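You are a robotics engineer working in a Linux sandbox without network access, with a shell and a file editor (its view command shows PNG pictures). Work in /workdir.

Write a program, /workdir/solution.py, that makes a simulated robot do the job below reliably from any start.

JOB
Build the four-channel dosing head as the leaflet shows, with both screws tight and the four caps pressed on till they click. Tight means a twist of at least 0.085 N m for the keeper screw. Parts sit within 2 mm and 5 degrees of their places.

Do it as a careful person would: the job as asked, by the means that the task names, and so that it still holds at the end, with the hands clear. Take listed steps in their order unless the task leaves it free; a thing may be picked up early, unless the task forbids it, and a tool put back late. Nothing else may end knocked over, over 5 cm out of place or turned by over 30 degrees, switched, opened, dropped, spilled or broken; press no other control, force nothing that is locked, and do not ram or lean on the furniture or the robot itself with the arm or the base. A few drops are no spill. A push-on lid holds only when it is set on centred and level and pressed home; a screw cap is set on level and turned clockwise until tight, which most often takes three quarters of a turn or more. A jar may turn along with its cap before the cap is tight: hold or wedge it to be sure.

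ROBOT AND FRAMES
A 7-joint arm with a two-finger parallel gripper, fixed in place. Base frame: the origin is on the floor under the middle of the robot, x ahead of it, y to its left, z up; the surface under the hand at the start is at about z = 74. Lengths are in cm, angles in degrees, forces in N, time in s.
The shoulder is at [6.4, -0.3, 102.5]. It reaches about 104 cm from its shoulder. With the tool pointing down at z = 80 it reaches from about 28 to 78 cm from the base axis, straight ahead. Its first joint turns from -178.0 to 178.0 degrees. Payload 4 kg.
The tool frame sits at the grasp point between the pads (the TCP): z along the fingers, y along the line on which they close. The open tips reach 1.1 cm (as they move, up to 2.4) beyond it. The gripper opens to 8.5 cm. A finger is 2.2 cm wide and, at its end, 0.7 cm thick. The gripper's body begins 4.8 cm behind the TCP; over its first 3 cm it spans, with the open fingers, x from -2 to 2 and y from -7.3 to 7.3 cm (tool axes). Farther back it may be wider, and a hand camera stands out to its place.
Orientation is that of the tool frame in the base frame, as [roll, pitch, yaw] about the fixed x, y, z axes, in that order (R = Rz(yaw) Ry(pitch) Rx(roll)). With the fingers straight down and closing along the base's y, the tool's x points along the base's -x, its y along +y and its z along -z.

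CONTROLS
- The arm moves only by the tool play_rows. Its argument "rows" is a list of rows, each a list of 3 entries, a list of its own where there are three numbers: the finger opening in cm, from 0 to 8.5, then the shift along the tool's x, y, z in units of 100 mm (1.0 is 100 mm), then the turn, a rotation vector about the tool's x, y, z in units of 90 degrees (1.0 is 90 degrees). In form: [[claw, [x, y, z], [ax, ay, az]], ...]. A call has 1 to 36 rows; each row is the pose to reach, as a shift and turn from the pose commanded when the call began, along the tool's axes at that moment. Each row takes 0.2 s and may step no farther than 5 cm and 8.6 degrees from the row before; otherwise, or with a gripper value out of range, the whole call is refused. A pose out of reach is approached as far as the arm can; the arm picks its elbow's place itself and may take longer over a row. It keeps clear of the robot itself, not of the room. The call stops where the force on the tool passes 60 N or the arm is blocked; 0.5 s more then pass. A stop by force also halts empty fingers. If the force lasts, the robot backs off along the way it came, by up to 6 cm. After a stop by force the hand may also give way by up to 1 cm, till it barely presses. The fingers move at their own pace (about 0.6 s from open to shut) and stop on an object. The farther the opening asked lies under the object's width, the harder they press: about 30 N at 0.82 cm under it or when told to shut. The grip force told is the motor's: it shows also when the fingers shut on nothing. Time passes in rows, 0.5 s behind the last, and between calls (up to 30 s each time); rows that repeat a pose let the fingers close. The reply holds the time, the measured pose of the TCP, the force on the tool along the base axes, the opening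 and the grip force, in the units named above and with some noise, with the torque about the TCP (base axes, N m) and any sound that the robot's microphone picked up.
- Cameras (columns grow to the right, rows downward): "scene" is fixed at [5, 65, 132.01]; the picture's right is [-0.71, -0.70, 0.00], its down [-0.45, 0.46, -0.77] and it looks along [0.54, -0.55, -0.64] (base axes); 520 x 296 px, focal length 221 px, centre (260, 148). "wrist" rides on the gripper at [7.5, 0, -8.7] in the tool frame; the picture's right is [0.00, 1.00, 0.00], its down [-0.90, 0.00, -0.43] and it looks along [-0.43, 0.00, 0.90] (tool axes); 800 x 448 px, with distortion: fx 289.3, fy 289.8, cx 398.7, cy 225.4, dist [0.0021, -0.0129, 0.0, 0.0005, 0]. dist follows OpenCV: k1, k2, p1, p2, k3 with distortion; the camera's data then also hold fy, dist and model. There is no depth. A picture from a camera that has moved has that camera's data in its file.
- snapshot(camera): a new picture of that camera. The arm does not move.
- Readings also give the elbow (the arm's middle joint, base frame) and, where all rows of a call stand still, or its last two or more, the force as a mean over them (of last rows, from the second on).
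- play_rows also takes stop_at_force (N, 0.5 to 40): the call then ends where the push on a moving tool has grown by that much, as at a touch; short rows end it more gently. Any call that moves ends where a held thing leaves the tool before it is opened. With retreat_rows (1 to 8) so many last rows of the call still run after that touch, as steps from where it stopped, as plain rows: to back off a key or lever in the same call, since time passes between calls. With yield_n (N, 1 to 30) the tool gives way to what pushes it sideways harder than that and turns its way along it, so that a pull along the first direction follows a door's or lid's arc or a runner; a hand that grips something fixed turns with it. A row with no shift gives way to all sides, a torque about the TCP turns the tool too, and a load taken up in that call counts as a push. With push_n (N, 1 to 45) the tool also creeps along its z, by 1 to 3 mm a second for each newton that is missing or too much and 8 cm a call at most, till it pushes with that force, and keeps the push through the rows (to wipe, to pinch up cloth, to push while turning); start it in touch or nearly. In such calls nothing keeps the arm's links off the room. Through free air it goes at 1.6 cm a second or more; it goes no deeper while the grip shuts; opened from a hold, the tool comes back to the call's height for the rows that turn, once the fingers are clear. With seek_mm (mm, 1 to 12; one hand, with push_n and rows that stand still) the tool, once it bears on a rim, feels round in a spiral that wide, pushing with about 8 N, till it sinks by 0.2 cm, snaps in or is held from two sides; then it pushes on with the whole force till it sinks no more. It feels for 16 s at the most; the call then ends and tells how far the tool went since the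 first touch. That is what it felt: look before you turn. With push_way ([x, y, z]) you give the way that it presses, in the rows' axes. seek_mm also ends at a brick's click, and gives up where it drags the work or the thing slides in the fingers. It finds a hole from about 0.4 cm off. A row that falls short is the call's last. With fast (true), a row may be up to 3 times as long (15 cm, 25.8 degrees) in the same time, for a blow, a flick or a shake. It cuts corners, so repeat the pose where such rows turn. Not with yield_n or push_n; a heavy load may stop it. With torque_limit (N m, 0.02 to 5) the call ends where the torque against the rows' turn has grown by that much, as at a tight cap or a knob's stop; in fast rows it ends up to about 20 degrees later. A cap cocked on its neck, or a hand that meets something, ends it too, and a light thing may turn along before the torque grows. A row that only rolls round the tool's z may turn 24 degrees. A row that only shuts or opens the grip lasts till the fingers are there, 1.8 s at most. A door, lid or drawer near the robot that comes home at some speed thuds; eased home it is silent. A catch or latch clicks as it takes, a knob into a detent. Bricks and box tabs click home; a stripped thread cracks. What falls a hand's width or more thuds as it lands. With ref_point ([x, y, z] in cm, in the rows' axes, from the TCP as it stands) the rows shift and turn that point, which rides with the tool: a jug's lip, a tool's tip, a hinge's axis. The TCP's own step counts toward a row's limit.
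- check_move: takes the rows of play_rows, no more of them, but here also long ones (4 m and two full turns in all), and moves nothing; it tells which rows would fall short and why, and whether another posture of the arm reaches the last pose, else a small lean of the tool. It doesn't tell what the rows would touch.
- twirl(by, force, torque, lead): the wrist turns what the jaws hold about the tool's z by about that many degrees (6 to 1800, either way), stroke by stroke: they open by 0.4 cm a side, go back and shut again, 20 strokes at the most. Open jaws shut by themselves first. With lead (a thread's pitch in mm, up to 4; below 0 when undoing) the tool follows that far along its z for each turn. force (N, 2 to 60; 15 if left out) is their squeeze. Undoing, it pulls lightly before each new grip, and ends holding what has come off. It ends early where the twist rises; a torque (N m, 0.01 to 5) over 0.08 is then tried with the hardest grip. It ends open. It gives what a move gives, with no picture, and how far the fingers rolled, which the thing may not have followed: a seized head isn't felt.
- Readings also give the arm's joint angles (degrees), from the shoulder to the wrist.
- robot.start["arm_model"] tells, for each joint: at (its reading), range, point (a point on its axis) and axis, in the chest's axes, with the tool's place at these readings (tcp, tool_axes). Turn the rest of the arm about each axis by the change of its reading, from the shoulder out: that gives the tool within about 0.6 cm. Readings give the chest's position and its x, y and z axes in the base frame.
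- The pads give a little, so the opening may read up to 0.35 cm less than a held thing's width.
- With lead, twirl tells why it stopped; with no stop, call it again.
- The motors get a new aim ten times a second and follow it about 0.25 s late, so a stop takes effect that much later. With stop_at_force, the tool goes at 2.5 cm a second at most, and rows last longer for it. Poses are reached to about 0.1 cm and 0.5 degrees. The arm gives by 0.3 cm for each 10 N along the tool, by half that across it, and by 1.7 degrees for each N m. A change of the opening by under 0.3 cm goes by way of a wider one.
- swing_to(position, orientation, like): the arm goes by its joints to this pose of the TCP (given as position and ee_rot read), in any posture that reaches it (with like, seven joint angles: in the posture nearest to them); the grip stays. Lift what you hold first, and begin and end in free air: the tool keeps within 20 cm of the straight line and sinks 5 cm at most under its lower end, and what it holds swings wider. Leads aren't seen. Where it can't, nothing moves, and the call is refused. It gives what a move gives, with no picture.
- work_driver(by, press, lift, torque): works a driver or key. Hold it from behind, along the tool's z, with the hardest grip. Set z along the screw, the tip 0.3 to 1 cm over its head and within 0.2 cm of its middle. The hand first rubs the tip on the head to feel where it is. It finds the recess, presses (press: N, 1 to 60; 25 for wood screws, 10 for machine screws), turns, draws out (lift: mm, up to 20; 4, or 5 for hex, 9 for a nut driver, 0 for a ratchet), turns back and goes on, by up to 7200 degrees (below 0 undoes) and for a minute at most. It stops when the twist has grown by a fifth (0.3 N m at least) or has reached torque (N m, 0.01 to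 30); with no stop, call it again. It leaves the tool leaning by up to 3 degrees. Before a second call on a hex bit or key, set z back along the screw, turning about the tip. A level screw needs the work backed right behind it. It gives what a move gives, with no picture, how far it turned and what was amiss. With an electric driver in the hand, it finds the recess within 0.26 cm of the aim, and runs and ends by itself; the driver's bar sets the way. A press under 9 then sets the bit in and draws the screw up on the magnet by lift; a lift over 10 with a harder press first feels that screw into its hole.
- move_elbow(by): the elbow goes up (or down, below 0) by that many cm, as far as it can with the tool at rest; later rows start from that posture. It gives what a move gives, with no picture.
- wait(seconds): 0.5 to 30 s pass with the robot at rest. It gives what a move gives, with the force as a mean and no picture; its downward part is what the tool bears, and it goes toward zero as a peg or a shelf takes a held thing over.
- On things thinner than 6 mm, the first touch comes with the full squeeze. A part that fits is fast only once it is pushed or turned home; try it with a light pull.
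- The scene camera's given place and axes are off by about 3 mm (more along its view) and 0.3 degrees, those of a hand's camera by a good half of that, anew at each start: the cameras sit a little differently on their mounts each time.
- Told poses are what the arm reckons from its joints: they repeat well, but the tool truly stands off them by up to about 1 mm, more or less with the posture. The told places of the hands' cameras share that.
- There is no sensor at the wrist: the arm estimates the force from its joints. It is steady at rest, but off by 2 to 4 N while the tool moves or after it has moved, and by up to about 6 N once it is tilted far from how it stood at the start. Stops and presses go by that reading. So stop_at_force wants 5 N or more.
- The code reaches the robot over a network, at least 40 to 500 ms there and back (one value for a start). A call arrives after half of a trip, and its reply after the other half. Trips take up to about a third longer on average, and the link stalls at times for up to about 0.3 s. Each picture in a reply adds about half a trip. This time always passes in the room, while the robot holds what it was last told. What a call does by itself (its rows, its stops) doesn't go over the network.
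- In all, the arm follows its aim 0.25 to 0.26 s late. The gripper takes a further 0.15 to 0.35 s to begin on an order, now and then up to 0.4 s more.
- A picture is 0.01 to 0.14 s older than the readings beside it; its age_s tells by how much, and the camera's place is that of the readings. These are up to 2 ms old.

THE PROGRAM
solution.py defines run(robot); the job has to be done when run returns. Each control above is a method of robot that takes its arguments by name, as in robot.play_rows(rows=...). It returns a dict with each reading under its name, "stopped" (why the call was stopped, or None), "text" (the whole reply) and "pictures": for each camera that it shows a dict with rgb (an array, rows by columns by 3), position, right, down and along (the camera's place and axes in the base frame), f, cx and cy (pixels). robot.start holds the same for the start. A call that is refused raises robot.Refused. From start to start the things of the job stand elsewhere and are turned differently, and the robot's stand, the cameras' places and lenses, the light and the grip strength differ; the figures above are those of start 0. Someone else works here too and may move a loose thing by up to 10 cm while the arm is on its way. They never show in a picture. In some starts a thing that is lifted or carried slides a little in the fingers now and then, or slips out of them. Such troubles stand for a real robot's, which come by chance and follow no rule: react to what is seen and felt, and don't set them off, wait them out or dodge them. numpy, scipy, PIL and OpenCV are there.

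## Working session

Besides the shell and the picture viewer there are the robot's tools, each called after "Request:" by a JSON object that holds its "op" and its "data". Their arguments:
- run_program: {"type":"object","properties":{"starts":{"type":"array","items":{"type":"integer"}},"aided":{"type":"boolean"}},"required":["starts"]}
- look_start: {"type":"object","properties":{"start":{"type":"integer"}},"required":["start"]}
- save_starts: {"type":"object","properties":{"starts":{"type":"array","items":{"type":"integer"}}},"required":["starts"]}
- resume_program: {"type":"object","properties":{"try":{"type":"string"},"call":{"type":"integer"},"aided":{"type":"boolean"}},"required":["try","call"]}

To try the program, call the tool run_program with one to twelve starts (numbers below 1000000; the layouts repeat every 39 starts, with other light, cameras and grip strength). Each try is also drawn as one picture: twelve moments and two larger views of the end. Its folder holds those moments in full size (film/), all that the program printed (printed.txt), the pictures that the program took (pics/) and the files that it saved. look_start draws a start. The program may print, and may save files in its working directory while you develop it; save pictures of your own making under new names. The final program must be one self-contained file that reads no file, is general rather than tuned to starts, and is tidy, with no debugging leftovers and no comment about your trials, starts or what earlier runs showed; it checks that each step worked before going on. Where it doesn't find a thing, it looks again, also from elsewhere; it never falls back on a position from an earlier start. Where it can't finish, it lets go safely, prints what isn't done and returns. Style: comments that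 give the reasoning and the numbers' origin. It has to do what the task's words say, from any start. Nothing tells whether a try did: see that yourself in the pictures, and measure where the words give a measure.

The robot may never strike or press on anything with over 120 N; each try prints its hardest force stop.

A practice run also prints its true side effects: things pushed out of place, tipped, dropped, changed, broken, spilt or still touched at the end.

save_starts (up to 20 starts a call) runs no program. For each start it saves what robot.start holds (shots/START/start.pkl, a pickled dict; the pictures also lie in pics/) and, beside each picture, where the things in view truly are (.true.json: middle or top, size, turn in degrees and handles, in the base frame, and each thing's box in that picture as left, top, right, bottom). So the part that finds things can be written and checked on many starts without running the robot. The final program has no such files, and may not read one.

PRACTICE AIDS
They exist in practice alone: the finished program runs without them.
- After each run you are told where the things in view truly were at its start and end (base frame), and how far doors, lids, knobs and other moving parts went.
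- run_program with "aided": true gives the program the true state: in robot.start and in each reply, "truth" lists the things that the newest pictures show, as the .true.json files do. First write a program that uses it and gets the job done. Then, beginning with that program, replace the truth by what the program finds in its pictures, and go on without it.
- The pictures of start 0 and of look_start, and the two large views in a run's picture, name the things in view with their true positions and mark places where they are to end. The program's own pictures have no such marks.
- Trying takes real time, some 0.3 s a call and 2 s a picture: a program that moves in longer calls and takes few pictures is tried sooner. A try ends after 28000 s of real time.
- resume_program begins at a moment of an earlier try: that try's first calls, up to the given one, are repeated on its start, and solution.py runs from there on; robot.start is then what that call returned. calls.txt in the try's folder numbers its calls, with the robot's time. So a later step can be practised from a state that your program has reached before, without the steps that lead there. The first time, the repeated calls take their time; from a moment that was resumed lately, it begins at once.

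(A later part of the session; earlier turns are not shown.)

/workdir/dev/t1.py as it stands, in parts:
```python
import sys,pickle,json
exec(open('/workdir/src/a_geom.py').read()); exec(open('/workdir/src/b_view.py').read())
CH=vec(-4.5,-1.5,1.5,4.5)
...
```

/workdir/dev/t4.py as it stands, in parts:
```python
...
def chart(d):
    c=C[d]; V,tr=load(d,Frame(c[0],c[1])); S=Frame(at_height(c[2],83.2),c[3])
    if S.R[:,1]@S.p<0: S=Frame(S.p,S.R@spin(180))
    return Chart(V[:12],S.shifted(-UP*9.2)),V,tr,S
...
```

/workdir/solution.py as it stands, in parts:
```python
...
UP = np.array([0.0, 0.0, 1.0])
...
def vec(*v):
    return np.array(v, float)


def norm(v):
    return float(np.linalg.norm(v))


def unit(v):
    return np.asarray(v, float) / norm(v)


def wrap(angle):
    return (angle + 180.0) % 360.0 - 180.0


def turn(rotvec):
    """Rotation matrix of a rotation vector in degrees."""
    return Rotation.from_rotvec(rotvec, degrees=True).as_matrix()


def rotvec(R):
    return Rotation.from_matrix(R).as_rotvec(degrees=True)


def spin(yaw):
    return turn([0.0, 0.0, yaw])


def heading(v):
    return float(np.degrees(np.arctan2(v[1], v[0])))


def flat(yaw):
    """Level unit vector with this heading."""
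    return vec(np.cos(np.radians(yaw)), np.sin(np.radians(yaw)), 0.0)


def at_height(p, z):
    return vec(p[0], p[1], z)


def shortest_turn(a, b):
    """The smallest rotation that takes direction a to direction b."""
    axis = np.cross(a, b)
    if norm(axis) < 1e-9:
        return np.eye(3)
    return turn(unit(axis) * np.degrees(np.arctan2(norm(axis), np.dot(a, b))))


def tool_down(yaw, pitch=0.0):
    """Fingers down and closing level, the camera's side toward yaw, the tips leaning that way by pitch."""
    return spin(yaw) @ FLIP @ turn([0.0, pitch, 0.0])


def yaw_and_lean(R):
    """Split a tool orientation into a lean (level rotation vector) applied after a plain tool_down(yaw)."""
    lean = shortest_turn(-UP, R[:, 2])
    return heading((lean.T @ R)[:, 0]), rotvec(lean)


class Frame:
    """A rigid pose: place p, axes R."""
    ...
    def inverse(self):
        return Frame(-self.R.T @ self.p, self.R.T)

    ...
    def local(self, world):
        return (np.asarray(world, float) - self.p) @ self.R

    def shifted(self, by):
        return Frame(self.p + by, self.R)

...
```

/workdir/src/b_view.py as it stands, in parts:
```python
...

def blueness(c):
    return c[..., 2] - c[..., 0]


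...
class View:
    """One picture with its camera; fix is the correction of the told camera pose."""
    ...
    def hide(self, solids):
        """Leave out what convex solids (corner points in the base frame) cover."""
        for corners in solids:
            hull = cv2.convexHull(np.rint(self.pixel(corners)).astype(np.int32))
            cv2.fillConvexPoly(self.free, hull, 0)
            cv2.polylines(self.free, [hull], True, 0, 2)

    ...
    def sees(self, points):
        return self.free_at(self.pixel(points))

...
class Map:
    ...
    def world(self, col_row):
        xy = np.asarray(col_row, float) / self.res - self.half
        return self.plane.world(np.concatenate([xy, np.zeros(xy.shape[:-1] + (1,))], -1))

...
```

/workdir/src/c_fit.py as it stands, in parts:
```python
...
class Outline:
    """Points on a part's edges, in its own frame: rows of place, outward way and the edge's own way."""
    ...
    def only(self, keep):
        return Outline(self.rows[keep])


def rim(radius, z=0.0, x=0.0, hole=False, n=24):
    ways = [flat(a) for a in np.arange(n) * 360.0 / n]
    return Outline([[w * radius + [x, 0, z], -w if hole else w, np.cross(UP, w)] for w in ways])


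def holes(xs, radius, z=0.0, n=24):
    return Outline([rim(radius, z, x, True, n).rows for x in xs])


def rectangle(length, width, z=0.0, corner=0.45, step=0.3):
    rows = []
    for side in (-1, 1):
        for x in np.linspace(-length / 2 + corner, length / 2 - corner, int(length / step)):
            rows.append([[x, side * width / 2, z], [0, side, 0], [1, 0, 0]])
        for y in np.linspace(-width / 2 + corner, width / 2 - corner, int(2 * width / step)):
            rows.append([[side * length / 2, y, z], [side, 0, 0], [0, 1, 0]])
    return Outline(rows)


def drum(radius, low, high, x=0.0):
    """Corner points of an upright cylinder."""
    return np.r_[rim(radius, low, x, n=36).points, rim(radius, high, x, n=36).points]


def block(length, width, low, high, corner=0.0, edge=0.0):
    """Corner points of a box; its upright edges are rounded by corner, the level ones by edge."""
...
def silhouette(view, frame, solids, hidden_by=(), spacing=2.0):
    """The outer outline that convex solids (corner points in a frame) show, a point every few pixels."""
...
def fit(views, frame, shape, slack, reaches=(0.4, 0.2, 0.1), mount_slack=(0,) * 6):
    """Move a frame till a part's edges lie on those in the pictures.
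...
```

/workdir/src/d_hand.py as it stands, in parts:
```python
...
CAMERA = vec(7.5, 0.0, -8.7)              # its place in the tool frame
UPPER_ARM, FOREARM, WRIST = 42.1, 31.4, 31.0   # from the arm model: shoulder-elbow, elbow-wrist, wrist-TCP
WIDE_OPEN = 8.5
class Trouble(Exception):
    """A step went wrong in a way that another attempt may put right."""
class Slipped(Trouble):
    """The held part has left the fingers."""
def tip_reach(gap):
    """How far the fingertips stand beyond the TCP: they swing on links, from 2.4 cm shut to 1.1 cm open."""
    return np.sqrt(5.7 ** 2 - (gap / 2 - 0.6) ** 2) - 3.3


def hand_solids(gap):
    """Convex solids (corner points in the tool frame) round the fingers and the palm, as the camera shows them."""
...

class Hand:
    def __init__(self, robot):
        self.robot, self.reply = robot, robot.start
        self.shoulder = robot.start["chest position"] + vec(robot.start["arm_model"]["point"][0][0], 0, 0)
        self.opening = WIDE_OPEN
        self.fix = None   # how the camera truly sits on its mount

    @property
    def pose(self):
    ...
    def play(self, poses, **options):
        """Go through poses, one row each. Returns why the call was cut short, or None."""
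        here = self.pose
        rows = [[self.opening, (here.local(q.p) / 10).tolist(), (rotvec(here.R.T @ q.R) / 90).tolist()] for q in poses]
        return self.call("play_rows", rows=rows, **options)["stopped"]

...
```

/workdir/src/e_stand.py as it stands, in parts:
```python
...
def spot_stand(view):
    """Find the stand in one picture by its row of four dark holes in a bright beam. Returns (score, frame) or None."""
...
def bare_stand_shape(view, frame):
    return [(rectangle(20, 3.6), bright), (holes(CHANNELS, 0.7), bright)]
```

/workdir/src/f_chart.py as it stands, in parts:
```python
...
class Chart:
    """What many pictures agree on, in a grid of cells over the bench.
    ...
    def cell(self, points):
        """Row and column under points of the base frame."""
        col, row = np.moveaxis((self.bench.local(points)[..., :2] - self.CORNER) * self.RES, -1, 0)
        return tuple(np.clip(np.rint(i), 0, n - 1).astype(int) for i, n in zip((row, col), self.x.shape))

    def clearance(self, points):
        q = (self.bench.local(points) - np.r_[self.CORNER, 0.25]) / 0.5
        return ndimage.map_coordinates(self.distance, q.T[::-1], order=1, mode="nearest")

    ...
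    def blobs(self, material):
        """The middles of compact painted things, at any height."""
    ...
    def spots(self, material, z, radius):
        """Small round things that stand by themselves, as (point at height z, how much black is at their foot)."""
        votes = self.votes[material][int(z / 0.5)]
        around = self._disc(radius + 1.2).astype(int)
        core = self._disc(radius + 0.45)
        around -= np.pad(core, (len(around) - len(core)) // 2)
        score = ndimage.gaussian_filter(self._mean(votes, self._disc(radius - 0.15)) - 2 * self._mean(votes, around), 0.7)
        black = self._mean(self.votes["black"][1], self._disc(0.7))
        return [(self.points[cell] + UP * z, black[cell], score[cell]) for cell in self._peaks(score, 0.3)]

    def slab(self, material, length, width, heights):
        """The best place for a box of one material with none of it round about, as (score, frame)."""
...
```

```bash
cd /workdir; python - <<'E'
s=open('src/f_chart.py').read()
s=s.replace("black[cell], score[cell]) for cell","black[cell]) for cell")
open('src/f_chart.py','w').write(s)

s=open('src/b_view.py').read()
s=s.replace('''def blueness(c):''','''def greyness(c):
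    """The bar's grey top against wood, shadow and black alike."""
    return 2 * c[..., 2] - c[..., 0]


def blueness(c):''')
open('src/b_view.py','w').write(s)

s=open('src/c_fit.py').read()
s=s.replace('''def rectangle(''','''def openings(view, frame, xs, radius, thickness):
    """The arcs of a plate's upper and lower hole rims between which a view sees through it."""
    eye, seen = frame.local(view.cam.p), Outline([])
    for x, (z, other) in itertools.product(xs, ((0, -thickness), (-thickness, 0))):
        ring = rim(radius, z, x, hole=True)
        through = ring.points + (ring.points - eye) * (other - z) / (z - eye[2])
        seen += ring.only(np.hypot(through[:, 0] - x, through[:, 1]) < radius - 0.02)
    return seen


def rectangle(''')
open('src/c_fit.py','w').write(s)
E
cat > src/g_parts.py <<'E'


# ---------------------------------------------------------------- the parts
class Kind:
    """A kind of part. Its frame lies on top of the feature that is gripped, z up along the way it goes in.

    width    across the grip                      depth   how far down the fingertips go
    floor    how far down they may go at most     length  down to its lowest point
    rest     its height over the bench at first   seat    its height over the beam when it is home
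    entry    the height over the beam at which its lowest point enters"""
    round = True
    solids, hiding = (), ()          # convex solids that make its outline, and those that hide some of it
    offsets = (0.0,)                 # places along its x where it may be gripped
    slack = (0.6, 0.6, 0.1, 0, 0, 0)
    held_slack = (0.05, 0.03, 0.3, 0, 0, 0)

    def shape(self, view, frame):
        return [(silhouette(view, frame, self.solids, self.hiding), self.tint)]

    def held_shape(self, view, frame):
        return self.shape(view, frame)

    def seated_shape(self, view, frame):
        return self.shape(view, frame)

    def standing(self, chart, points):
        return [Frame(at_height(p, chart.bench.p[2] + self.rest)) for p in points]


class Barrel(Kind):
    width, depth, floor, length, rest, seat, entry = 1.44, 1.2, 1.4, 7.7, 8.1, 1.7, 0.0
    solids = (drum(0.72, -1.4, 0), drum(0.9, -1.7, -1.4))
    hiding = (drum(0.65, -7.0, -1.7),)   # the clear tube

    def __init__(self, colour):
        self.colour, self.name = colour, colour + " barrel"
        self.tint = {"blue": blueness, "yellow": yellowness}[colour]

    def sightings(self, chart):
        # A barrel's neck is centred 7 cm over the bench, a plunger's collar 6 cm.
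        return self.standing(chart, [p for p in chart.blobs(self.colour) if p[2] - chart.bench.p[2] > 6.5])


class Plunger(Kind):
    width, depth, floor, length, rest, seat, entry = 1.48, 1.1, 1.2, 6.4, 6.8, 2.9, 1.7
    solids = (drum(0.75, -1.2, 0),)
    held_slack = (0.05, 0.03, 0.3, 0.5, 1.5, 0)

    def __init__(self, colour):
        self.colour, self.name = colour, colour + " plunger"
        self.tint = {"blue": blueness, "yellow": yellowness}[colour]
        self.piston = {"blue": 0.39, "yellow": 0.26}[colour]
        self.hiding = (drum(0.33, 0, 2.0), drum(self.piston, -6.4, -1.2))

    def held_shape(self, view, frame):
        piston = silhouette(view, frame, [drum(self.piston, -6.4, -5.8)], [drum(self.piston - 0.05, -5.8, 0)], 1.0)
        return self.shape(view, frame) + [(piston, bright)]

    def sightings(self, chart):
        return self.standing(chart, [p for p in chart.blobs(self.colour) if 4.5 < p[2] - chart.bench.p[2] <= 6.5])


class Screw(Kind):
    name = "screw"
    width, depth, floor, length, rest, seat, entry = 1.0, 0.75, 1.0, 2.1, 2.1, 2.0, 0.9
    solids = (drum(0.5, -0.5, 0), drum(0.3, -2.1, -0.5))

    def shape(self, view, frame):
        return [(rim(0.48, n=32), unwooden)]   # only the head's top: its sides mirror what is around

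    def sightings(self, chart):
        return self.standing(chart, [p for p, black in chart.spots("steel", 1.8, 0.5) if black < 0.45])


class Cap(Kind):
    name = "cap"
    width, depth, floor, length, rest, seat, entry = 1.6, 1.05, 1.3, 1.5, 1.5, 5.4, 4.9
    solids = (drum(0.8, -1.5, 0),)
    tint = staticmethod(dull)

    def sightings(self, chart):
        return self.standing(chart, [p for p, black in chart.spots("black", 1.0, 0.8) if black > 0.5])


class Slab(Kind):
    """A long part, gripped across its middle; it may lie aslant on something."""
    round = False
    offsets = (0.0, -1.5, 1.5, -3.0, 3.0)
    slack = (0.6, 0.6, 0.4, 5, 3, 3)
    held_slack = (0.3, 0.05, 0.3, 3, 3, 0.5)

    def sightings(self, chart):
        score, frame = chart.slab(self.material, self.span, self.width, self.levels)
        if score < 0.3:
            return []
        views = [v for v in chart.views if v.sees(frame.p) and unit(v.cam.p - frame.p)[2] > 0.75]
        frame = frame.shifted(UP * min(self.length, 2.2) / 2)
        return [fit(views, frame, self.shape, np.multiply(self.slack, 2), (1.0, 0.6, 0.3))[0]] if views else []


class Plate(Slab):
    name, material, span, levels = "keeper plate", "red", 15.8, (0.3, 0.8, 1.3, 1.8)
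    width, depth, floor, length, seat, entry = 3.0, 0.5, 0.52, 0.6, 0.9, 1.7
    solids = (block(15.8, 3.0, -0.6, 0, 0.4),)

    def shape(self, view, frame):
        return [(silhouette(view, frame, self.solids), redness), (openings(view, frame, CHANNELS, 0.8, 0.6), redness)]

    def seated_shape(self, view, frame):
        return self.shape(view, frame)[:1]


class Bar(Slab):
    name, material, span, levels = "drive bar", "black", 20.0, (0.7, 1.7)
    width, depth, floor, length, seat, entry = 2.4, 0.85, 0.92, 1.0, 3.9, ROD_TOP
    solids = (block(20, 2.4, -1.0, 0, 0.3),)

    def shape(self, view, frame):
        return [(rectangle(20, 2.4), greyness), (holes(CHANNELS, 0.4) + holes(RODS, 0.5), greyness)]

    def seated_shape(self, view, frame):
        return self.shape(view, frame)[:1]


class Driver(Slab):
    name, material, span, levels = "hex driver", "green", 6.0, (10.0,)
    width, depth, floor, length = 1.8, 2.2, 3.0, 10.78
    solids = (block(6, 1.8, -2.2, 0, 0.3, 0.3),)
    tint = staticmethod(greenness)
    offsets = (0.0,)
    slack = (0.6, 0.6, 0.1, 0, 0, 3)


BARRELS = {colour: Barrel(colour) for colour in ("blue", "yellow")}
PLUNGERS = {colour: Plunger(colour) for colour in ("blue", "yellow")}
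PLATE, SCREW, DRIVER, BAR, CAP = Plate(), Screw(), Driver(), Bar(), Cap()
COLOURS = ("blue", "yellow", "yellow", "blue")   # the leaflet: wide syringes outside, narrow ones inside
E
python - <<'E'
s=open('/workdir/src/d_hand.py').read()
a=s.index('class Hand:')
s=s[:a]+'''def hand_points(gap):
    """Points all over the hand (tool frame), for checking its clearance: fingers first, then the body."""
    def filled(corners):
        return np.r_[corners, [(a + b) / 2 for a, b in itertools.combinations(corners, 2)]]

    solids = hand_solids(gap)
    camera = np.array(list(itertools.product((5.2, 9.8), (-2.3, 2.3), (-6.6, -11.0))))
    module = np.array(list(itertools.product((4.5, 10.0), (-4.5, 4.5), (-13.0, -18.0))))
    wrist = np.concatenate([rim(4.6, z, n=12).points for z in range(-8, -36, -4)])
    return (np.concatenate([filled(s) for s in solids[:4]]),
            np.concatenate([filled(s) for s in solids[4:] + [camera, module]] + [wrist]))


def camera_at(eye, yaw, pitch=0.0):
    R = tool_down(yaw, pitch)
    return Frame(eye - R @ CAMERA, R)


def straight(start, goal, step):
    """Poses along a straight line, as far apart as rows may be (8.6 degrees) or step."""
    twist = rotvec(start.R.T @ goal.R)
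    n = int(np.ceil(max(norm(goal.p - start.p) / step, norm(twist) / 7.5, 1)))
    return [Frame(start.p + (goal.p - start.p) * k / n, start.R @ turn(twist * k / n)) for k in range(1, n + 1)]


class Hand:
    def __init__(self, robot):
        self.robot, self.reply = robot, robot.start
        self.shoulder = robot.start["chest position"] + vec(robot.start["arm_model"]["point"][0][0], 0, 0)
        self.opening = WIDE_OPEN
        self.fix = None   # how the camera truly sits on its mount

    @property
    def pose(self):
        return Frame(self.reply["position"], Rotation.from_euler("xyz", self.reply["ee_rot"], degrees=True).as_matrix())

    @property
    def gap(self):
        return self.reply["finger_gap"]

    def call(self, control, **arguments):
        self.reply = getattr(self.robot, control)(**arguments)
        return self.reply["stopped"]

    def look(self):
        view = View(self.robot.snapshot(camera="wrist")["pictures"]["wrist"], self.fix)
        view.hide([self.pose.world(solid) for solid in hand_solids(self.gap)])
        return view

    def bearing(self, p):
        return heading(p - self.shoulder)

    def reaches(self, pose):
        """Whether the arm, elbow up, gets there with room to spare in the elbow and the two wrist joints."""
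        wrist = pose.world([0, 0, -WRIST]) - self.shoulder
        span, out = norm(wrist), flat(heading(wrist))
        if not 28 < span < 71.5:
            return False
        dip = np.arccos((span ** 2 + FOREARM ** 2 - UPPER_ARM ** 2) / (2 * span * FOREARM))
        slope = np.arcsin(wrist[2] / span) - dip
        forearm = out * np.cos(slope) + UP * np.sin(slope)
        twist = wrap(yaw_and_lean(pose.R)[0] - heading(wrist))
        return forearm @ pose.R[:, 2] > np.cos(np.radians(108)) and abs(twist) < 160

    def within_reach(self, pose):
        """The pose, its fingers leaned outward (or inward) just as far as the arm needs to get there."""
        axis = np.cross(flat(self.bearing(pose.p)), UP)
        leaned = (Frame(pose.p, turn(axis * lean * side) @ pose.R) for lean in range(0, 45, 4) for side in (1, -1))
        return next((q for q in leaned if self.reaches(q)), pose)

    def arc(self, start, goal):
        """Poses from start to goal round the shoulder, along which the wrist never rolls through its stop."""
        def polar(pose):
            yaw, lean = yaw_and_lean(pose.R)
            bearing = self.bearing(pose.p)
            return np.r_[norm((pose.p - self.shoulder)[:2]), bearing, pose.p[2], wrap(yaw - bearing), spin(-bearing) @ lean]

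        def pose_at(c):
            return Frame(at_height(self.shoulder + c[0] * flat(c[1]), c[2]), turn(spin(c[1]) @ c[4:]) @ tool_down(c[1] + c[3]))

        a, b = polar(start), polar(goal)
        roll = self.reply["joint angles"][6]
        a[3] = roll + wrap(a[3] - roll)
        fine = [pose_at(a + (b - a) * f) for f in np.linspace(0, 1, 9)]
        rows = max(max(norm(q.p - p.p) / 3.5, norm(rotvec(p.R.T @ q.R)) / 7.5) for p, q in zip(fine, fine[1:]))
        return [pose_at(a + (b - a) * f) for f in np.linspace(0, 1, int(np.ceil(8 * rows)) + 2)[1:]]

    def play(self, poses, **options):
        """Go through poses, one row each. Returns why the call was cut short, or None."""
        here, holding = self.pose, self.opening == 0 and self.gap > 0.3
        rows = [[self.opening, (here.local(q.p) / 10).tolist(), (rotvec(here.R.T @ q.R) / 90).tolist()] for q in poses]
        stopped = self.call("play_rows", rows=rows, **options)
        if holding and self.gap < 0.3:
            raise Slipped("the part slipped out of the fingers")
        return stopped

    def follow(self, poses):
        """Go through free air."""
        for first in range(0, len(poses), 36):
            stopped = self.play(poses[first:first + 36])
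            if stopped:
                raise Trouble("a move was cut short: " + stopped)

    def line(self, goal, step=2.5):
        self.follow(straight(self.pose, goal, step) + [goal])

    def rise(self, by, step=2.0):
        self.line(self.pose.shifted(UP * by), step)

    def feel(self, way, step, force):
        """Move by way till something pushes back with force; returns whether it did.

        A stop comes 0.25 s late and the arm gives 0.3 cm for 10 N, so each 0.1 cm of step adds 4 N."""
        poses = straight(self.pose, self.pose.shifted(way), step)
        return any(self.play(poses[first:first + 36], stop_at_force=force) for first in range(0, len(poses), 36))

    def land(self, goal, point):
        """Come down on a pose so that a point of the tool is within 0.3 mm of its place, sideways.

        Friction in the joints leaves up to 1 mm, the same each time for the same approach; so it is repeated."""
        side = np.cross(UP, flat(self.bearing(goal.p)))
        aim, errors = goal, []
        for _ in range(3):
            self.follow(straight(self.pose, aim.shifted(UP + 0.25 * side), 2.0)
                        + [aim.shifted((UP + 0.25 * side) * f) for f in (1, 0.7, 0.4, 0.15, 0, 0)])
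            error = goal.world(point) - self.pose.world(point)
            errors.append(error.round(2).tolist())  #dbg
            if norm(error[:2]) < 0.03:
                break
            aim = self.pose.shifted(error)
        dbg("land", errors, rotvec(goal.R @ self.pose.R.T).round(1))  #dbg

    def straighten(self, goal):
        """Swing to a pose in the plain posture: elbow up, in the upright plane through the tool."""
        bearing = self.bearing(goal.p)
        like = [bearing, 20, 0, 80, 0, 80, wrap(yaw_and_lean(goal.R)[0] - bearing)]
        angles = Rotation.from_matrix(goal.R).as_euler("xyz", degrees=True)
        self.call("swing_to", position=goal.p.tolist(), orientation=angles.tolist(), like=like)

    def grip(self, opening):
        self.opening = opening
        self.play([self.pose] * 3)
'''
open('/workdir/src/d_hand.py','w').write(s)
E
cat > src/h_job.py <<'E'


# ---------------------------------------------------------------- finding the way about the bench
TRAVEL = 17.5   # over the bench: 2 cm above the stand's rods, the highest thing but the leaflet
GOOD_FIT = 0.6


class Cell:
    """The arm at its bench: where the stand and the parts are, and how to get about between them."""

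    def __init__(self, robot):
        self.hand = Hand(robot)
        self.stand = self.chart = None
        self.mounted = []          # (kind, x) of what is on the stand
        self.kind = self.held = None   # what is in the fingers, and its frame in the tool's
        self.visited = []          # places on the chart that have been emptied or found empty

    @property
    def bench(self):
        return self.stand.shifted(-UP * BEAM_HEIGHT)

    def on_stand(self, x, z):
        return Frame(self.stand.world([x, 0, z]), self.stand.R)

    def load_points(self):
        """The lowest parts of the fingers and of what they hold, in the tool frame."""
        points = list(hand_solids(self.hand.gap)[:2])
        if self.kind:
            points += [self.held.world(np.concatenate(self.kind.solids)[::7]), self.held.world([[0, 0, -self.kind.length]])]
        return np.concatenate(points)

    def travel(self, goal):
        """Up, across and down to a pose."""
        hand, load = self.hand, self.load_points()

        def above(pose, height):
            z = self.bench.p[2] + height - (load @ pose.R.T)[:, 2].min()
            return hand.within_reach(Frame(at_height(pose.p, max(z, pose.p[2])), pose.R))

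        probes = np.concatenate([load, hand_points(hand.gap)[1]])
        for height in TRAVEL + np.arange(0, 13, 3):
            start, end = above(hand.pose, height), above(goal, height)
            across = hand.arc(start, end)
            if self.chart is None or min(self.chart.clearance(q.world(probes)).min() for q in across) > 1.0:
                break
        hand.follow(straight(hand.pose, start, 3.0) + across + straight(end, goal, 3.0) + [goal])

    def find_stand(self):
        """Sweep the bench from well above till the stand shows."""
        hand = self.hand
        hand.line(Frame(at_height(hand.pose.p, max(hand.pose.p[2], 108)), hand.pose.R))
        for k, (radius, bearing) in enumerate([(58, 30), (58, -10), (58, 70), (58, -50), (46, 10), (46, 50), (46, -30)]):
            pose = camera_at(at_height(hand.shoulder + radius * flat(bearing), 117), bearing, 5)
            if k == 0:
                hand.straighten(pose)
            else:
                hand.follow(hand.arc(hand.pose, pose) + [pose])
            view = hand.look()
            found = spot_stand(view)
            if found:
                stand, agree = fit([view], found[1], bare_stand_shape, (0.5, 0.5, 0, 0, 0, 2))
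                if agree > GOOD_FIT:
                    away = stand.R[:, 1] @ (stand.p - hand.shoulder) > 0
                    self.stand = stand if away else Frame(stand.p, stand.R @ spin(180))
                    return view
        raise Trouble("the stand is nowhere to be seen")

    def calibrate(self, far_view):
        """Touch the beam for its height, and learn from pictures all round it how the camera sits on its mount."""
        hand, views = self.hand, [far_view]
        for yaw in (-90, 90):
            self.travel(Frame(self.stand.p + UP * 11, tool_down(self.stand.yaw + 90 + yaw * 0.5)))
            views.append(hand.look())
        self.stand = fit(views, self.stand, bare_stand_shape, (0.5, 0.5, 0.3, 0, 0, 2))[0]
        hand.grip(0)
        heights = []
        for yaw in (180, 0):
            # The camera lies along the beam, as it does for most parts; it clears the rods by 2 cm.
            self.travel(Frame(self.stand.p + UP * (tip_reach(0) + 1.0), tool_down(self.stand.yaw + yaw)))
            views.append(hand.look())
            if not hand.feel(-UP * 1.8, 0.06, 5):
                raise Trouble("the beam is not where it seemed to be")
            heights.append(hand.pose.world([0, 0, tip_reach(0)])[2])
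            dbg("touch", heights, hand.reply["ft_force"], self.stand.p)  #dbg
        self.stand = Frame(at_height(self.stand.p, np.mean(heights)), self.stand.R)
        self.stand, agree = fit(views, self.stand, bare_stand_shape, (1, 1, 0, 0, 0, 2), (0.45, 0.2, 0.12), (0.2,) * 6)
        if agree < GOOD_FIT:
            raise Trouble("the pictures of the stand do not agree")
        hand.fix = views[0].told.inverse() @ views[0].cam
        dbg("cal", agree, self.stand.p, self.stand.yaw, hand.fix.p, rotvec(hand.fix.R))  #dbg

    def survey(self, shift=0.0):
        """Chart the bench from two rows of viewpoints, 41 cm over it."""
        hand, views = self.hand, []
        hand.opening = WIDE_OPEN
        for x, y in ((-4, 13), (-26, 13), (-28, -9), (-10, -9), (12, -9), (34, -9), (36, 13), (18, 13)):
            eye = self.bench.world([x + shift, y + shift / 2, 41])
            poses = [camera_at(eye, hand.bearing(eye), pitch) for pitch in range(12, 60, 4)]
            self.travel(next((q for q in poses if hand.reaches(q)), poses[-1]))
            views.append(hand.look())
        self.chart, self.visited = Chart(views, self.bench), []

    def stand_shape(self, view, frame):
        if not self.mounted:
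            return bare_stand_shape(view, frame)
        return [(rectangle(20, 3.6), bright)]

    def check_stand(self, view):
        """Measure the stand anew from where the arm now is; that also takes out the arm's own error here."""
        for kind, x in self.mounted:
            view.hide([self.on_stand(x, kind.seat).world(solid) for solid in kind.solids])
        if self.kind:
            view.hide([(self.hand.pose @ self.held).world(solid) for solid in self.kind.solids + self.kind.hiding])
        stand, agree = fit([view], self.stand, self.stand_shape, (0.2, 0.2, 0, 0, 0, 0.5), (0.3, 0.15, 0.1))
        dbg("stand", round(agree, 2), self.stand.local(stand.p), round(stand.yaw - self.stand.yaw, 2))  #dbg
        return stand if agree > GOOD_FIT else self.stand

    # ------------------------------------------------------------ picking up
    def grasp_pose(self, kind, part, yaw, pitch, offset):
        """The tool's pose for a grip given in the part's frame; a leaning fingertip dips with one corner."""
        R = part.R @ tool_down(yaw, pitch)
        depth = min(kind.depth, kind.floor - 1.1 * abs(np.sin(np.radians(pitch))))
        return Frame(part.world([offset, 0, -depth]) - R[:, 2] * tip_reach(kind.width), R)

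    def lift_for(self, kind):
        """How far a part must rise straight up to be clear of its holder and its neighbours."""
        return kind.length + 1.0

    def choose_grip(self, kind, part):
        """The grip that the arm reaches, with the most room round the hand and the least lean."""
        fingers, body = hand_points(kind.width + 1.4)
        in_holder = kind.length > 5   # there the fingers pass between the neighbours whichever way they close
        costs = {}
        for grip in itertools.product(range(0, 360, 10 if kind.round else 180), (0, 7, 14, 20, 26, 32), kind.offsets):
            pose = self.grasp_pose(kind, part, *grip)
            if self.hand.reaches(pose) and self.hand.reaches(pose.shifted(UP * max(self.lift_for(kind), 4))):
                crowding = np.maximum(2.0 - self.chart.clearance(pose.world(body)), 0).max() ** 2 * 10
                if not in_holder:
                    crowding += (np.maximum(1.0 - self.chart.clearance(pose.world(fingers)), 0) ** 2).mean() * 20
                twist = wrap(yaw_and_lean(pose.R)[0] - self.hand.bearing(part.p))
                costs[grip] = crowding + (grip[1] / 12) ** 2 + abs(grip[2]) / 2 + (twist / 150) ** 2
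        if not costs:
            return None
        grip = min(costs, key=costs.get)
        dbg("grip", grip, round(costs[grip], 2))  #dbg
        return grip

    def overlook(self, part, grasp):
        """A pose near the grasp from which the camera looks straight down on the part."""
        probes = np.concatenate(hand_points(self.hand.opening))
        aside = at_height(part.p - grasp.world(CAMERA), 0)
        for height in range(6, 24, 2):
            pose = self.hand.within_reach(grasp.shifted(aside + UP * height))
            way = straight(pose, grasp.shifted(UP * height), 2.0) + [pose]
            if min(self.chart.clearance(q.world(probes)).min() for q in way) > 1.5:
                break
        return pose

    def try_pick(self, kind, part):
        """Measure a sighted part from close by and take it. Returns False if it is not there."""
        hand = self.hand
        grip = self.choose_grip(kind, part)
        if grip is None:
            return False
        hand.opening = kind.width + 1.4
        self.travel(self.overlook(part, self.grasp_pose(kind, part, *grip)))
        above = hand.look()
        part, agree = fit([above], part, kind.shape, kind.slack, (0.6, 0.3, 0.15))
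        dbg("above", round(agree, 2), part.p, rotvec(part.R).round(1))  #dbg
        if agree < GOOD_FIT:
            return False
        grasp = self.grasp_pose(kind, part, *grip)
        hover = grasp.shifted(UP * (3.0 + isinstance(kind, Plunger)))
        over = hand.within_reach(Frame(at_height(hover.p, hand.pose.p[2]), hover.R))
        hand.follow(straight(hand.pose, over, 2.5) + straight(over, hover, 2.5) + [hover])
        near = hand.look()
        if fit([near], part, kind.shape, kind.slack, (0.2, 0.12))[1] < GOOD_FIT:
            return False
        part, agree = fit([above, near], part, kind.shape, kind.slack, (0.2, 0.12))
        dbg("both", round(agree, 2), part.p, rotvec(part.R).round(1))  #dbg
        truth(kind.name, part)  #dbg
        grasp = self.grasp_pose(kind, part, *grip)
        hand.land(grasp.shifted(UP * (kind.depth + 0.3)), vec(0, 0, 2))
        if hand.feel(-UP * (hand.pose.p[2] - grasp.p[2]), 0.2, 8) and hand.pose.p[2] - grasp.p[2] > kind.depth / 2:
            hand.rise(3)
            return False
        held = hand.pose.inverse() @ part
        hand.grip(0)
        dbg("gripped", hand.gap, held.p, hand.reply["ft_force"])  #dbg
        if not -0.4 < hand.gap - kind.width < 0.2:
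            hand.grip(kind.width + 1.4)
            hand.rise(4)
            return False
        held.p[1] = 0   # the fingers centre it
        self.kind, self.held, self.source = kind, held, part
        hand.rise(self.lift_for(kind), 1.0)
        return True

    def pick(self, kind):
        for attempt in range(3):
            if attempt:
                self.survey(shift=(attempt - 1) * 5)
            for part in kind.sightings(self.chart)[:4]:
                if all(norm((part.p - p)[:2]) > 1.0 for p in self.visited):
                    self.visited.append(part.p)
                    if self.try_pick(kind, part):
                        return
                    break
        raise Trouble("no %s could be found and picked up" % kind.name)

    def inspect(self, R, near):
        """Hold the part over bare wood, turned as it will go in, and measure how it sits in the fingers."""
        hand, kind = self.hand, self.kind
        z = self.bench.p[2] + TRAVEL - (self.load_points() @ R.T)[:, 2].min()
        probes = self.held.world([[x, y, z] for x in ((0,) if kind.round else (-4, 0, 4, 8))
                                  for y in (-1.2, 0, 1.2) for z in (1, 0, -kind.length / 2, -kind.length - 1)]) @ R.T
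        eye = R @ CAMERA
        rays = (probes - eye) / (eye[2] - probes[:, 2:])
        behind = np.concatenate([eye + rays * (z + eye[2] - self.bench.p[2] - h) for h in (0.3, 3, 6, 9, 12)])

        def clutter(p):
            near_things = np.maximum(2.5 - self.chart.clearance(p + behind), 0).mean()
            return 10 * near_things + 10 * (1 - self.chart.bare[self.chart.cell(p + behind[:len(rays)])].mean()) + norm(p - near) / 20

        spots = [at_height(self.stand.world([x, y, 0]), z) for x in range(-18, 19, 2) for y in range(-14, 13, 2)]
        self.travel(Frame(min((p for p in spots if hand.reaches(Frame(p, R))), key=clutter), R))
        view = hand.look()
        slack = np.array(kind.held_slack)
        part, agree = fit([view], hand.pose @ self.held, kind.held_shape, slack, (0.4, 0.2, 0.1))
        was, now = self.held, hand.pose.inverse() @ part
        dbg("held", round(agree, 2), was.local(now.p), rotvec(was.R.T @ now.R).round(1), "gap", hand.gap)  #dbg
        truth(kind.name, part)  #dbg
        if agree > 0.5:
            self.held = now

    def release(self):
        width, self.kind = self.kind.width, None
        self.hand.grip(width + 0.9)
E
cat > src/i_build.py <<'E'


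# ---------------------------------------------------------------- the build
class Build(Cell):
    def seating_pose(self, x, z, stand):
        """The tool's pose that puts the held part upright over x, z above the beam, the fingers across the beam.

        A leaning hand leans toward the stand's middle, away from the nearer rod; an upright one has its camera there."""
        leaning = self.held.R[2, 2] > -np.cos(np.radians(5))
        camera_side = 0 if (x > 0) == leaning else 180
        axis = self.held.R[:, 2]
        R = tool_down(stand.yaw + camera_side, np.degrees(np.arctan2(axis[0], -axis[2])))
        R = shortest_turn(R @ axis, UP) @ R
        if not self.kind.round:
            R = spin(wrap(2 * (stand.yaw - heading(R @ self.held.R[:, 0]))) / 2) @ R
        return Frame(stand.world([x, 0, z]) - R @ self.held.p, R)

    def height_of_held(self):
        return self.hand.pose.world(self.held.p)[2] - self.stand.p[2]

    def insert(self, x):
        """Lower the held part into its place. Returns whether it went home."""
        hand, kind = self.hand, self.kind
        start = kind.entry + kind.length + 0.35
        pose = self.seating_pose(x, start + 1.2, self.stand)
        self.inspect(pose.R, pose.p)
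        self.travel(self.seating_pose(x, start + 1.2, self.stand))
        stand = self.check_stand(hand.look())
        hand.land(self.seating_pose(x, start, stand), self.held.world([0, 0, -kind.length]))
        truth(kind.name, hand.pose @ self.held, look=True)  #dbg
        way = self.height_of_held() - kind.seat + 0.3
        if not hand.feel(-UP * min(way, 1.6), 0.08, 6) and way > 1.6:
            hand.feel(-UP * (way - 1.6), 0.18, 6)
        short = self.height_of_held() - kind.seat
        dbg("down", round(short, 2), hand.reply["ft_force"], hand.reply["stopped"])  #dbg
        if short > 0.55:
            hand.play([hand.pose] * 3, push_n=8, seek_mm=3)
            dbg("seek", hand.reply["text"].split("\n")[-3:], round(self.height_of_held() - kind.seat, 2))  #dbg
            hand.feel(-UP * max(self.height_of_held() - kind.seat + 0.3, 0.1), 0.18, 8)
            short = self.height_of_held() - kind.seat
            dbg("down", round(short, 2), hand.reply["ft_force"], hand.reply["stopped"])  #dbg
        return short <= 0.55

    def seated(self, kind, x):
        """How far above its seat a part shows, or None if it does not show there."""
        view = self.hand.look()
        part, agree = fit([view], self.on_stand(x, kind.seat), kind.seated_shape, (0.03, 0.05, 0.3, 0, 0, 0), (0.3, 0.15, 0.1))
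        dbg("seated", round(agree, 2), self.on_stand(x, kind.seat).local(part.p))  #dbg
        truth(kind.name, part)  #dbg
        return self.stand.local(part.p)[2] - kind.seat if agree > 0.5 else None

    def mount(self, kind, x):
        dbg("== mount", kind.name, x)  #dbg
        for _ in range(5):
            try:
                if not self.kind:
                    self.pick(kind)
                if self.insert(x):
                    self.release()
                    self.hand.rise(3.5)
                    self.seated(kind, x)
                    self.mounted.append((kind, x))
                    return
                self.hand.rise(kind.entry + kind.length + 1.5 - self.height_of_held(), 0.5)
            except Slipped:
                dbg("SLIPPED", self.hand.reply["text"])  #dbg
                self.kind = None
                self.survey()
                truth(kind.name, None)  #dbg
        raise Trouble("the %s would not go in" % kind.name)

    def press_cap(self, x):
        """Press a cap on with the shut fingertips till it clicks."""
        hand = self.hand
        hand.grip(0)
        R = self.hand.pose.R
        R = tool_down(yaw_and_lean(R)[0])
        hand.line(Frame(self.stand.world([x, 0, CAP.seat + 1.0 + tip_reach(0)]), R))
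        hand.feel(-UP * 1.6, 0.06, 12)
        dbg("pressed", round(self.stand.local(hand.pose.world([0, 0, tip_reach(0)]))[2] - CAP.seat, 2), hand.reply["ft_force"], "snap" in hand.reply["text"])  #dbg
        hand.rise(3)

    def driver_tip(self):
        """Measure the held driver's tip against the white top of its holder."""
        hand = self.hand
        shaft = lambda view, frame: [(silhouette(view, frame, [drum(0.23, 0, 6)], [block(6, 1.8, 8.55, 10.78)], 1.0), dull)]
        tip = hand.pose @ self.held @ Frame([0, 0, -DRIVER.length])
        view = hand.look()
        tip, agree = fit([view], tip, shaft, (0.3, 0.3, 0, 0, 0, 0), (0.3, 0.15, 0.1))
        dbg("tip", round(agree, 2), hand.pose.local(tip.p))  #dbg
        return hand.pose.local(tip.p)

    def drive(self, x, tip, degrees):
        """Turn one screw in by so many degrees, or till it is tight. Returns whether it is tight."""
        hand = self.hand
        R = tool_down(self.stand.yaw + 90)
        top = SCREW.seat - self.turned[x] / 3600
        self.travel(Frame(self.stand.world([x, 0, top + 2.0]) - R @ tip, R))
        stand = self.check_stand(hand.look())
        hand.land(Frame(stand.world([x, 0, top + 0.55]) - R @ tip, R), tip)
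        for _ in range(6):
            stopped = hand.call("work_driver", by=max(degrees - self.turned[x], 120), press=10, lift=5, torque=0.15)
            self.turned[x] += hand.reply["turned"]
            dbg("drive", x, stopped, self.turned[x], self.stand.local(hand.pose.world(tip)), hand.reply["joint angles"])  #dbg
            if stopped or self.turned[x] > degrees - 60:
                break
        hand.rise(2.0, 0.5)
        truth("screw", None, look=True)  #dbg
        return stopped

    def tighten(self):
        hand = self.hand
        dbg("== driver")  #dbg
        self.pick(DRIVER)
        home = hand.pose
        hand.line(home.shifted(-home.R[:, 0] * 1.2), 1.0)
        tip = self.driver_tip()
        self.turned = dict.fromkeys(SCREW_HOLES, 0.0)
        first, second = SCREW_HOLES
        self.drive(first, tip, 1500)
        self.drive(second, tip, 7200)
        self.drive(first, tip, 7200)
        self.travel(home.shifted(-home.R[:, 0] * 1.2))
        tip2 = self.driver_tip()
        hand.land(home.shifted(home.R @ (tip - tip2) * [1, 1, 0] - UP * 0.6), tip)
        hand.feel(-UP * 4.0, 0.12, 6)
        dbg("driver down", hand.pose.world(self.held.p) - self.source.p)  #dbg
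        self.release()
        hand.rise(4)
        truth("driver", None, look=True)  #dbg

    def lift_for(self, kind):
        return 4.6 if kind is DRIVER else kind.length + 1.0

    def everything(self):
        self.calibrate(self.find_stand())
        self.survey()
        for x, colour in zip(CHANNELS, COLOURS):
            self.mount(BARRELS[colour], x)
        self.mount(PLATE, 0)
        for x in SCREW_HOLES:
            self.mount(SCREW, x)
        if not SKIP_DRIVER:  #dbg
          self.tighten()
        for x, colour in zip(CHANNELS, COLOURS):
            self.mount(PLUNGERS[colour], x)
        self.mount(BAR, 0)
        for x in CHANNELS:
            self.mount(CAP, x)
            self.press_cap(x)
        self.hand.rise(10)


def run(robot):
    robot = Spy(robot)  #dbg
    build = Build(robot)
    try:
        build.everything()
    except Trouble as trouble:
        print("Not finished:", trouble)
E
cat > dev/spy.py <<'E'
import json, pickle
np.set_printoptions(precision=2,suppress=True,linewidth=200)
SKIP_DRIVER=False
SPY=None
class Spy:
    def __init__(s,robot):
        global SPY; SPY=s
        s.r=robot; s.start=robot.start; s.Refused=robot.Refused; s.last=robot.start; s.T=[]; s.n=0; s.calls=0
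        s.f=open('log.txt','w'); s.j=open('shots.jsonl','w')
    def __getattr__(s,n):
        def f(**kw):
            r=getattr(s.r,n)(**kw); s.calls+=1
            if n=='snapshot':
                s.T=r.get('truth',[]); s.n+=1
                s.j.write(json.dumps(dict(n=s.n,call=s.calls,truth=s.T,hand={k:s.last[k] for k in ('time','position','ee_rot','finger_gap')}),default=lambda a:np.asarray(a).tolist())+'\n'); s.j.flush()
            else:
                s.last=r
                x=[l for l in r['text'].split('\n') if not l.startswith(('time','position','ee_rot','ft_force','torque:','finger_gap','grip_force','joint','elbow','chest','truth','mean force','turned')) and 'as much as was asked' not in l]
                if x: dbg('   >',n,' / '.join(x)[:300])
            return r
        return f
def dbg(*a):
    print('%4d c%-3d p%-3d'%(SPY.last['time'],SPY.calls,SPY.n),*a,file=SPY.f,flush=True)
NAMES={'blue':'wide','yellow':'narrow'}
def truth(name,frame,look=False):
    if look and 'truth' in SPY.start: SPY.snapshot(camera='wrist')
    w=[NAMES.get(x,x) for x in name.split()]
    ts=[t for t in SPY.T if all(x in t['name'] for x in w) and 'holder' not in t['name']]
    if not ts: return
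    if frame is None: return dbg('     TRUE',[(t['name'],t['centre'],t['foot_top_z'],t['yaw'],t['tilt']) for t in ts])
    mid={'barrel':-3.85,'plunger':-2.2,'screw':-1.05,'cap':-.75,'plate':-.3,'bar':-.5,'driver':-5.39}[w[-1]]
    c=frame.world([0,0,mid]); t=min(ts,key=lambda t:norm(t['centre']-c))
    dbg('     TRUE-est',np.array(t['centre'])-c,'top',t['foot_top_z'][1],'tilt',t['tilt'],'vs %.1f'%np.degrees(np.arccos(min(1,frame.R[2,2]))))
E
cat > dev/mk.py <<'E'
import glob,sys,re
src=''.join(open(f).read() for f in sorted(glob.glob('/workdir/src/*.py')))
if 'final' in sys.argv:
    src=''.join(l for l in src.splitlines(True) if not l.rstrip().endswith('#dbg'))
else:
    src+='\n'+open('/workdir/dev/spy.py').read()+'\n'+'\n'.join(a for a in sys.argv[1:] if '=' in a)+'\n'
compile(src,'s','exec'); open('/workdir/solution.py','w').write(src); print(len(src.splitlines()),'lines')
E
python dev/mk.py SKIP_DRIVER=True; ls runs/017_start1 runs/017_start1/pics | head -30
```

```text
1311 lines
runs/017_start1:
calls.txt
data.pkl
film
film.png
pics
printed.txt
solution.py

runs/017_start1/pics:
000_scene.json
000_scene.png
000_wrist.json
000_wrist.png
004_wrist.json
004_wrist.png
006_wrist.json
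006_wrist.png
009_wrist.json
009_wrist.png
011_wrist.json
011_wrist.png
014_wrist.json
014_wrist.png
016_wrist.json
016_wrist.png
018_wrist.json
018_wrist.png
021_wrist.json
021_wrist.png
```

```bash
cd /workdir; python - <<'E'
s=open('src/d_hand.py').read()
s=s.replace('''        here, holding = self.pose, self.opening == 0 and self.gap > 0.3
''','''        here = self.pose
''').replace('''        if holding and self.gap < 0.3:
            raise Slipped("the part slipped out of the fingers")
''','''        if self.holding and stopped and not options:
            self.call("wait", seconds=1.0)   # emptied fingers need a moment to shut
        if self.holding and self.gap < 0.3:
            self.holding = False
            raise Slipped("the part slipped out of the fingers")
''').replace('''        self.opening = opening
        self.play([self.pose] * 3)
''','''        self.opening, self.holding = opening, False
        self.play([self.pose] * 3)
        self.holding = opening == 0 and self.gap > 0.3
''').replace("        self.opening = WIDE_OPEN\n","        self.opening, self.holding = WIDE_OPEN, False\n")
open('src/d_hand.py','w').write(s)
s=open('src/h_job.py').read()
s=s.replace('''        for yaw in (-90, 90):
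            self.travel(Frame(self.stand.p + UP * 11, tool_down(self.stand.yaw + 90 + yaw * 0.5)))''','''        for yaw in (55, 235):
            self.travel(Frame(self.stand.p + UP * 11, tool_down(self.stand.yaw + yaw)))''')
open('src/h_job.py','w').write(s)
E
python dev/mk.py SKIP_DRIVER=False
```

```text
1315 lines
```

Request:
{"op": "run_program", "data": {"starts": [1,2], "aided": true}}

```text
start 1: the program ran to its end; ended at 385 s after 164 calls; force stops 0; side effects: head barrel is still touched; picture: runs/018_start1/film.png
truly, at the start (base frame, cm): wide syringe barrel middle [31.1, 69.1, 78.2], turned -55.0 degrees; wide plunger middle [65.0, 31.1, 78.6], turned -44.0 degrees; narrow syringe barrel middle [26.7, 75.3, 78.2], turned -55.0 degrees; narrow plunger middle [59.5, 36.4, 78.6], turned -44.0 degrees; narrow syringe barrel middle [28.9, 72.2, 78.2], turned -55.0 degrees; narrow plunger middle [62.3, 33.8, 78.6], turned -44.0 degrees; wide syringe barrel middle [33.2, 66.0, 78.2], turned -55.0 degrees; keeper plate middle [17.7, 54.4, 74.6], turned -151.0 degrees; drive bar middle [27.8, 33.9, 75.7], turned -65.0 degrees; retaining cap middle [46.9, 12.3, 74.7], turned -111.0 degrees; retaining cap middle [44.8, 51.0, 74.7], turned -33.0 degrees; retaining cap middle [39.9, 22.4, 74.7], turned 46.0 degrees; retaining cap middle [51.9, 40.2, 74.7], turned 178.0 degrees; keeper screw middle [51.5, 54.7, 75.0], turned -37.0 degrees; keeper screw middle [40.7, 54.9, 75.0], turned 89.0 degrees; green hex driver middle [51.2, 25.8, 79.7], turned 45.0 degrees
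truly, at the end (base frame, cm): wide syringe barrel middle [41.0, 41.8, 87.9], turned 135.0 degrees; wide plunger middle [65.0, 31.1, 78.6], turned -44.0 degrees; narrow syringe barrel middle [38.8, 43.8, 81.0], turned -120.0 degrees; narrow plunger middle [59.5, 36.4, 78.6], turned -44.0 degrees; narrow syringe barrel middle [36.8, 45.9, 81.0], turned -50.0 degrees; narrow plunger middle [62.3, 33.8, 78.6], turned -44.0 degrees; wide syringe barrel middle [34.6, 48.1, 81.0], turned 10.0 degrees; keeper plate middle [17.7, 54.4, 74.6], turned -151.0 degrees; drive bar middle [27.8, 33.9, 75.7], turned -65.0 degrees; retaining cap middle [46.9, 12.3, 74.7], turned -111.0 degrees; retaining cap middle [44.8, 51.0, 74.7], turned -33.0 degrees; retaining cap middle [39.9, 22.4, 74.7], turned 46.0 degrees; retaining cap middle [51.9, 40.2, 74.7], turned 178.0 degrees; keeper screw middle [51.5, 54.7, 75.0], turned -37.0 degrees; keeper screw middle [40.7, 54.9, 75.0], turned 89.0 degrees; head stand middle [37.8, 44.9, 81.8], turned -45.0 degrees
Not finished: the blue barrel would not go in

start 2: the program ran to its end; ended at 1278 s after 464 calls; force stops 0; side effects: none; picture: runs/018_start2/film.png
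truly, at the start (base frame, cm): wide syringe barrel middle [66.2, 18.8, 78.2], turned -80.0 degrees; wide plunger middle [61.4, -27.1, 78.6], turned -96.0 degrees; narrow syringe barrel middle [64.9, 26.3, 78.2], turned -80.0 degrees; narrow plunger middle [62.1, -19.5, 78.6], turned -96.0 degrees; narrow syringe barrel middle [65.6, 22.6, 78.2], turned -80.0 degrees; narrow plunger middle [61.7, -23.3, 78.6], turned -96.0 degrees; wide syringe barrel middle [66.8, 15.1, 78.2], turned -80.0 degrees; keeper plate middle [42.5, 27.9, 74.3], turned 103.0 degrees; drive bar middle [40.1, 5.7, 75.7], turned -88.0 degrees; retaining cap middle [70.4, -22.2, 74.7], turned 71.0 degrees; retaining cap middle [74.1, -27.6, 74.7], turned -79.0 degrees; retaining cap middle [58.7, -39.4, 74.7], turned -51.0 degrees; retaining cap middle [38.7, -15.1, 74.7], turned 59.0 degrees; keeper screw middle [53.2, -18.4, 75.0], turned 21.0 degrees; green hex driver middle [46.4, -22.8, 79.7], turned 2.0 degrees; screw holder middle [46.4, -18.8, 75.7], turned -88.0 degrees
truly, at the end (base frame, cm): keeper plate middle [53.6, 0.0, 83.8], turned -90.0 degrees; drive bar middle [53.5, 0.0, 86.6], turned 90.0 degrees; retaining cap middle [53.6, -4.5, 87.9], turned -178.0 degrees; retaining cap middle [53.5, -1.6, 87.9], turned -149.0 degrees; retaining cap middle [53.5, 1.5, 87.9], turned -81.0 degrees; retaining cap middle [53.5, 4.4, 87.9], turned -21.0 degrees; head stand middle [53.5, 0.0, 81.8], turned -90.0 degrees; green hex driver middle [46.3, -22.8, 79.7], turned 2.0 degrees; screw holder middle [46.4, -18.9, 75.7], turned -89.0 degrees; plate rest middle [40.0, 5.7, 74.6], turned -88.0 degrees; plunger holder middle [61.5, -25.3, 75.9], turned -96.0 degrees; leaflet middle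 [86.3, -1.4, 87.3], turned -90.0 degrees; barrel holder middle [65.8, 20.7, 76.5], turned -80.0 degrees; plate rest middle [52.0, 22.5, 74.6], turned -90.0 degrees
```

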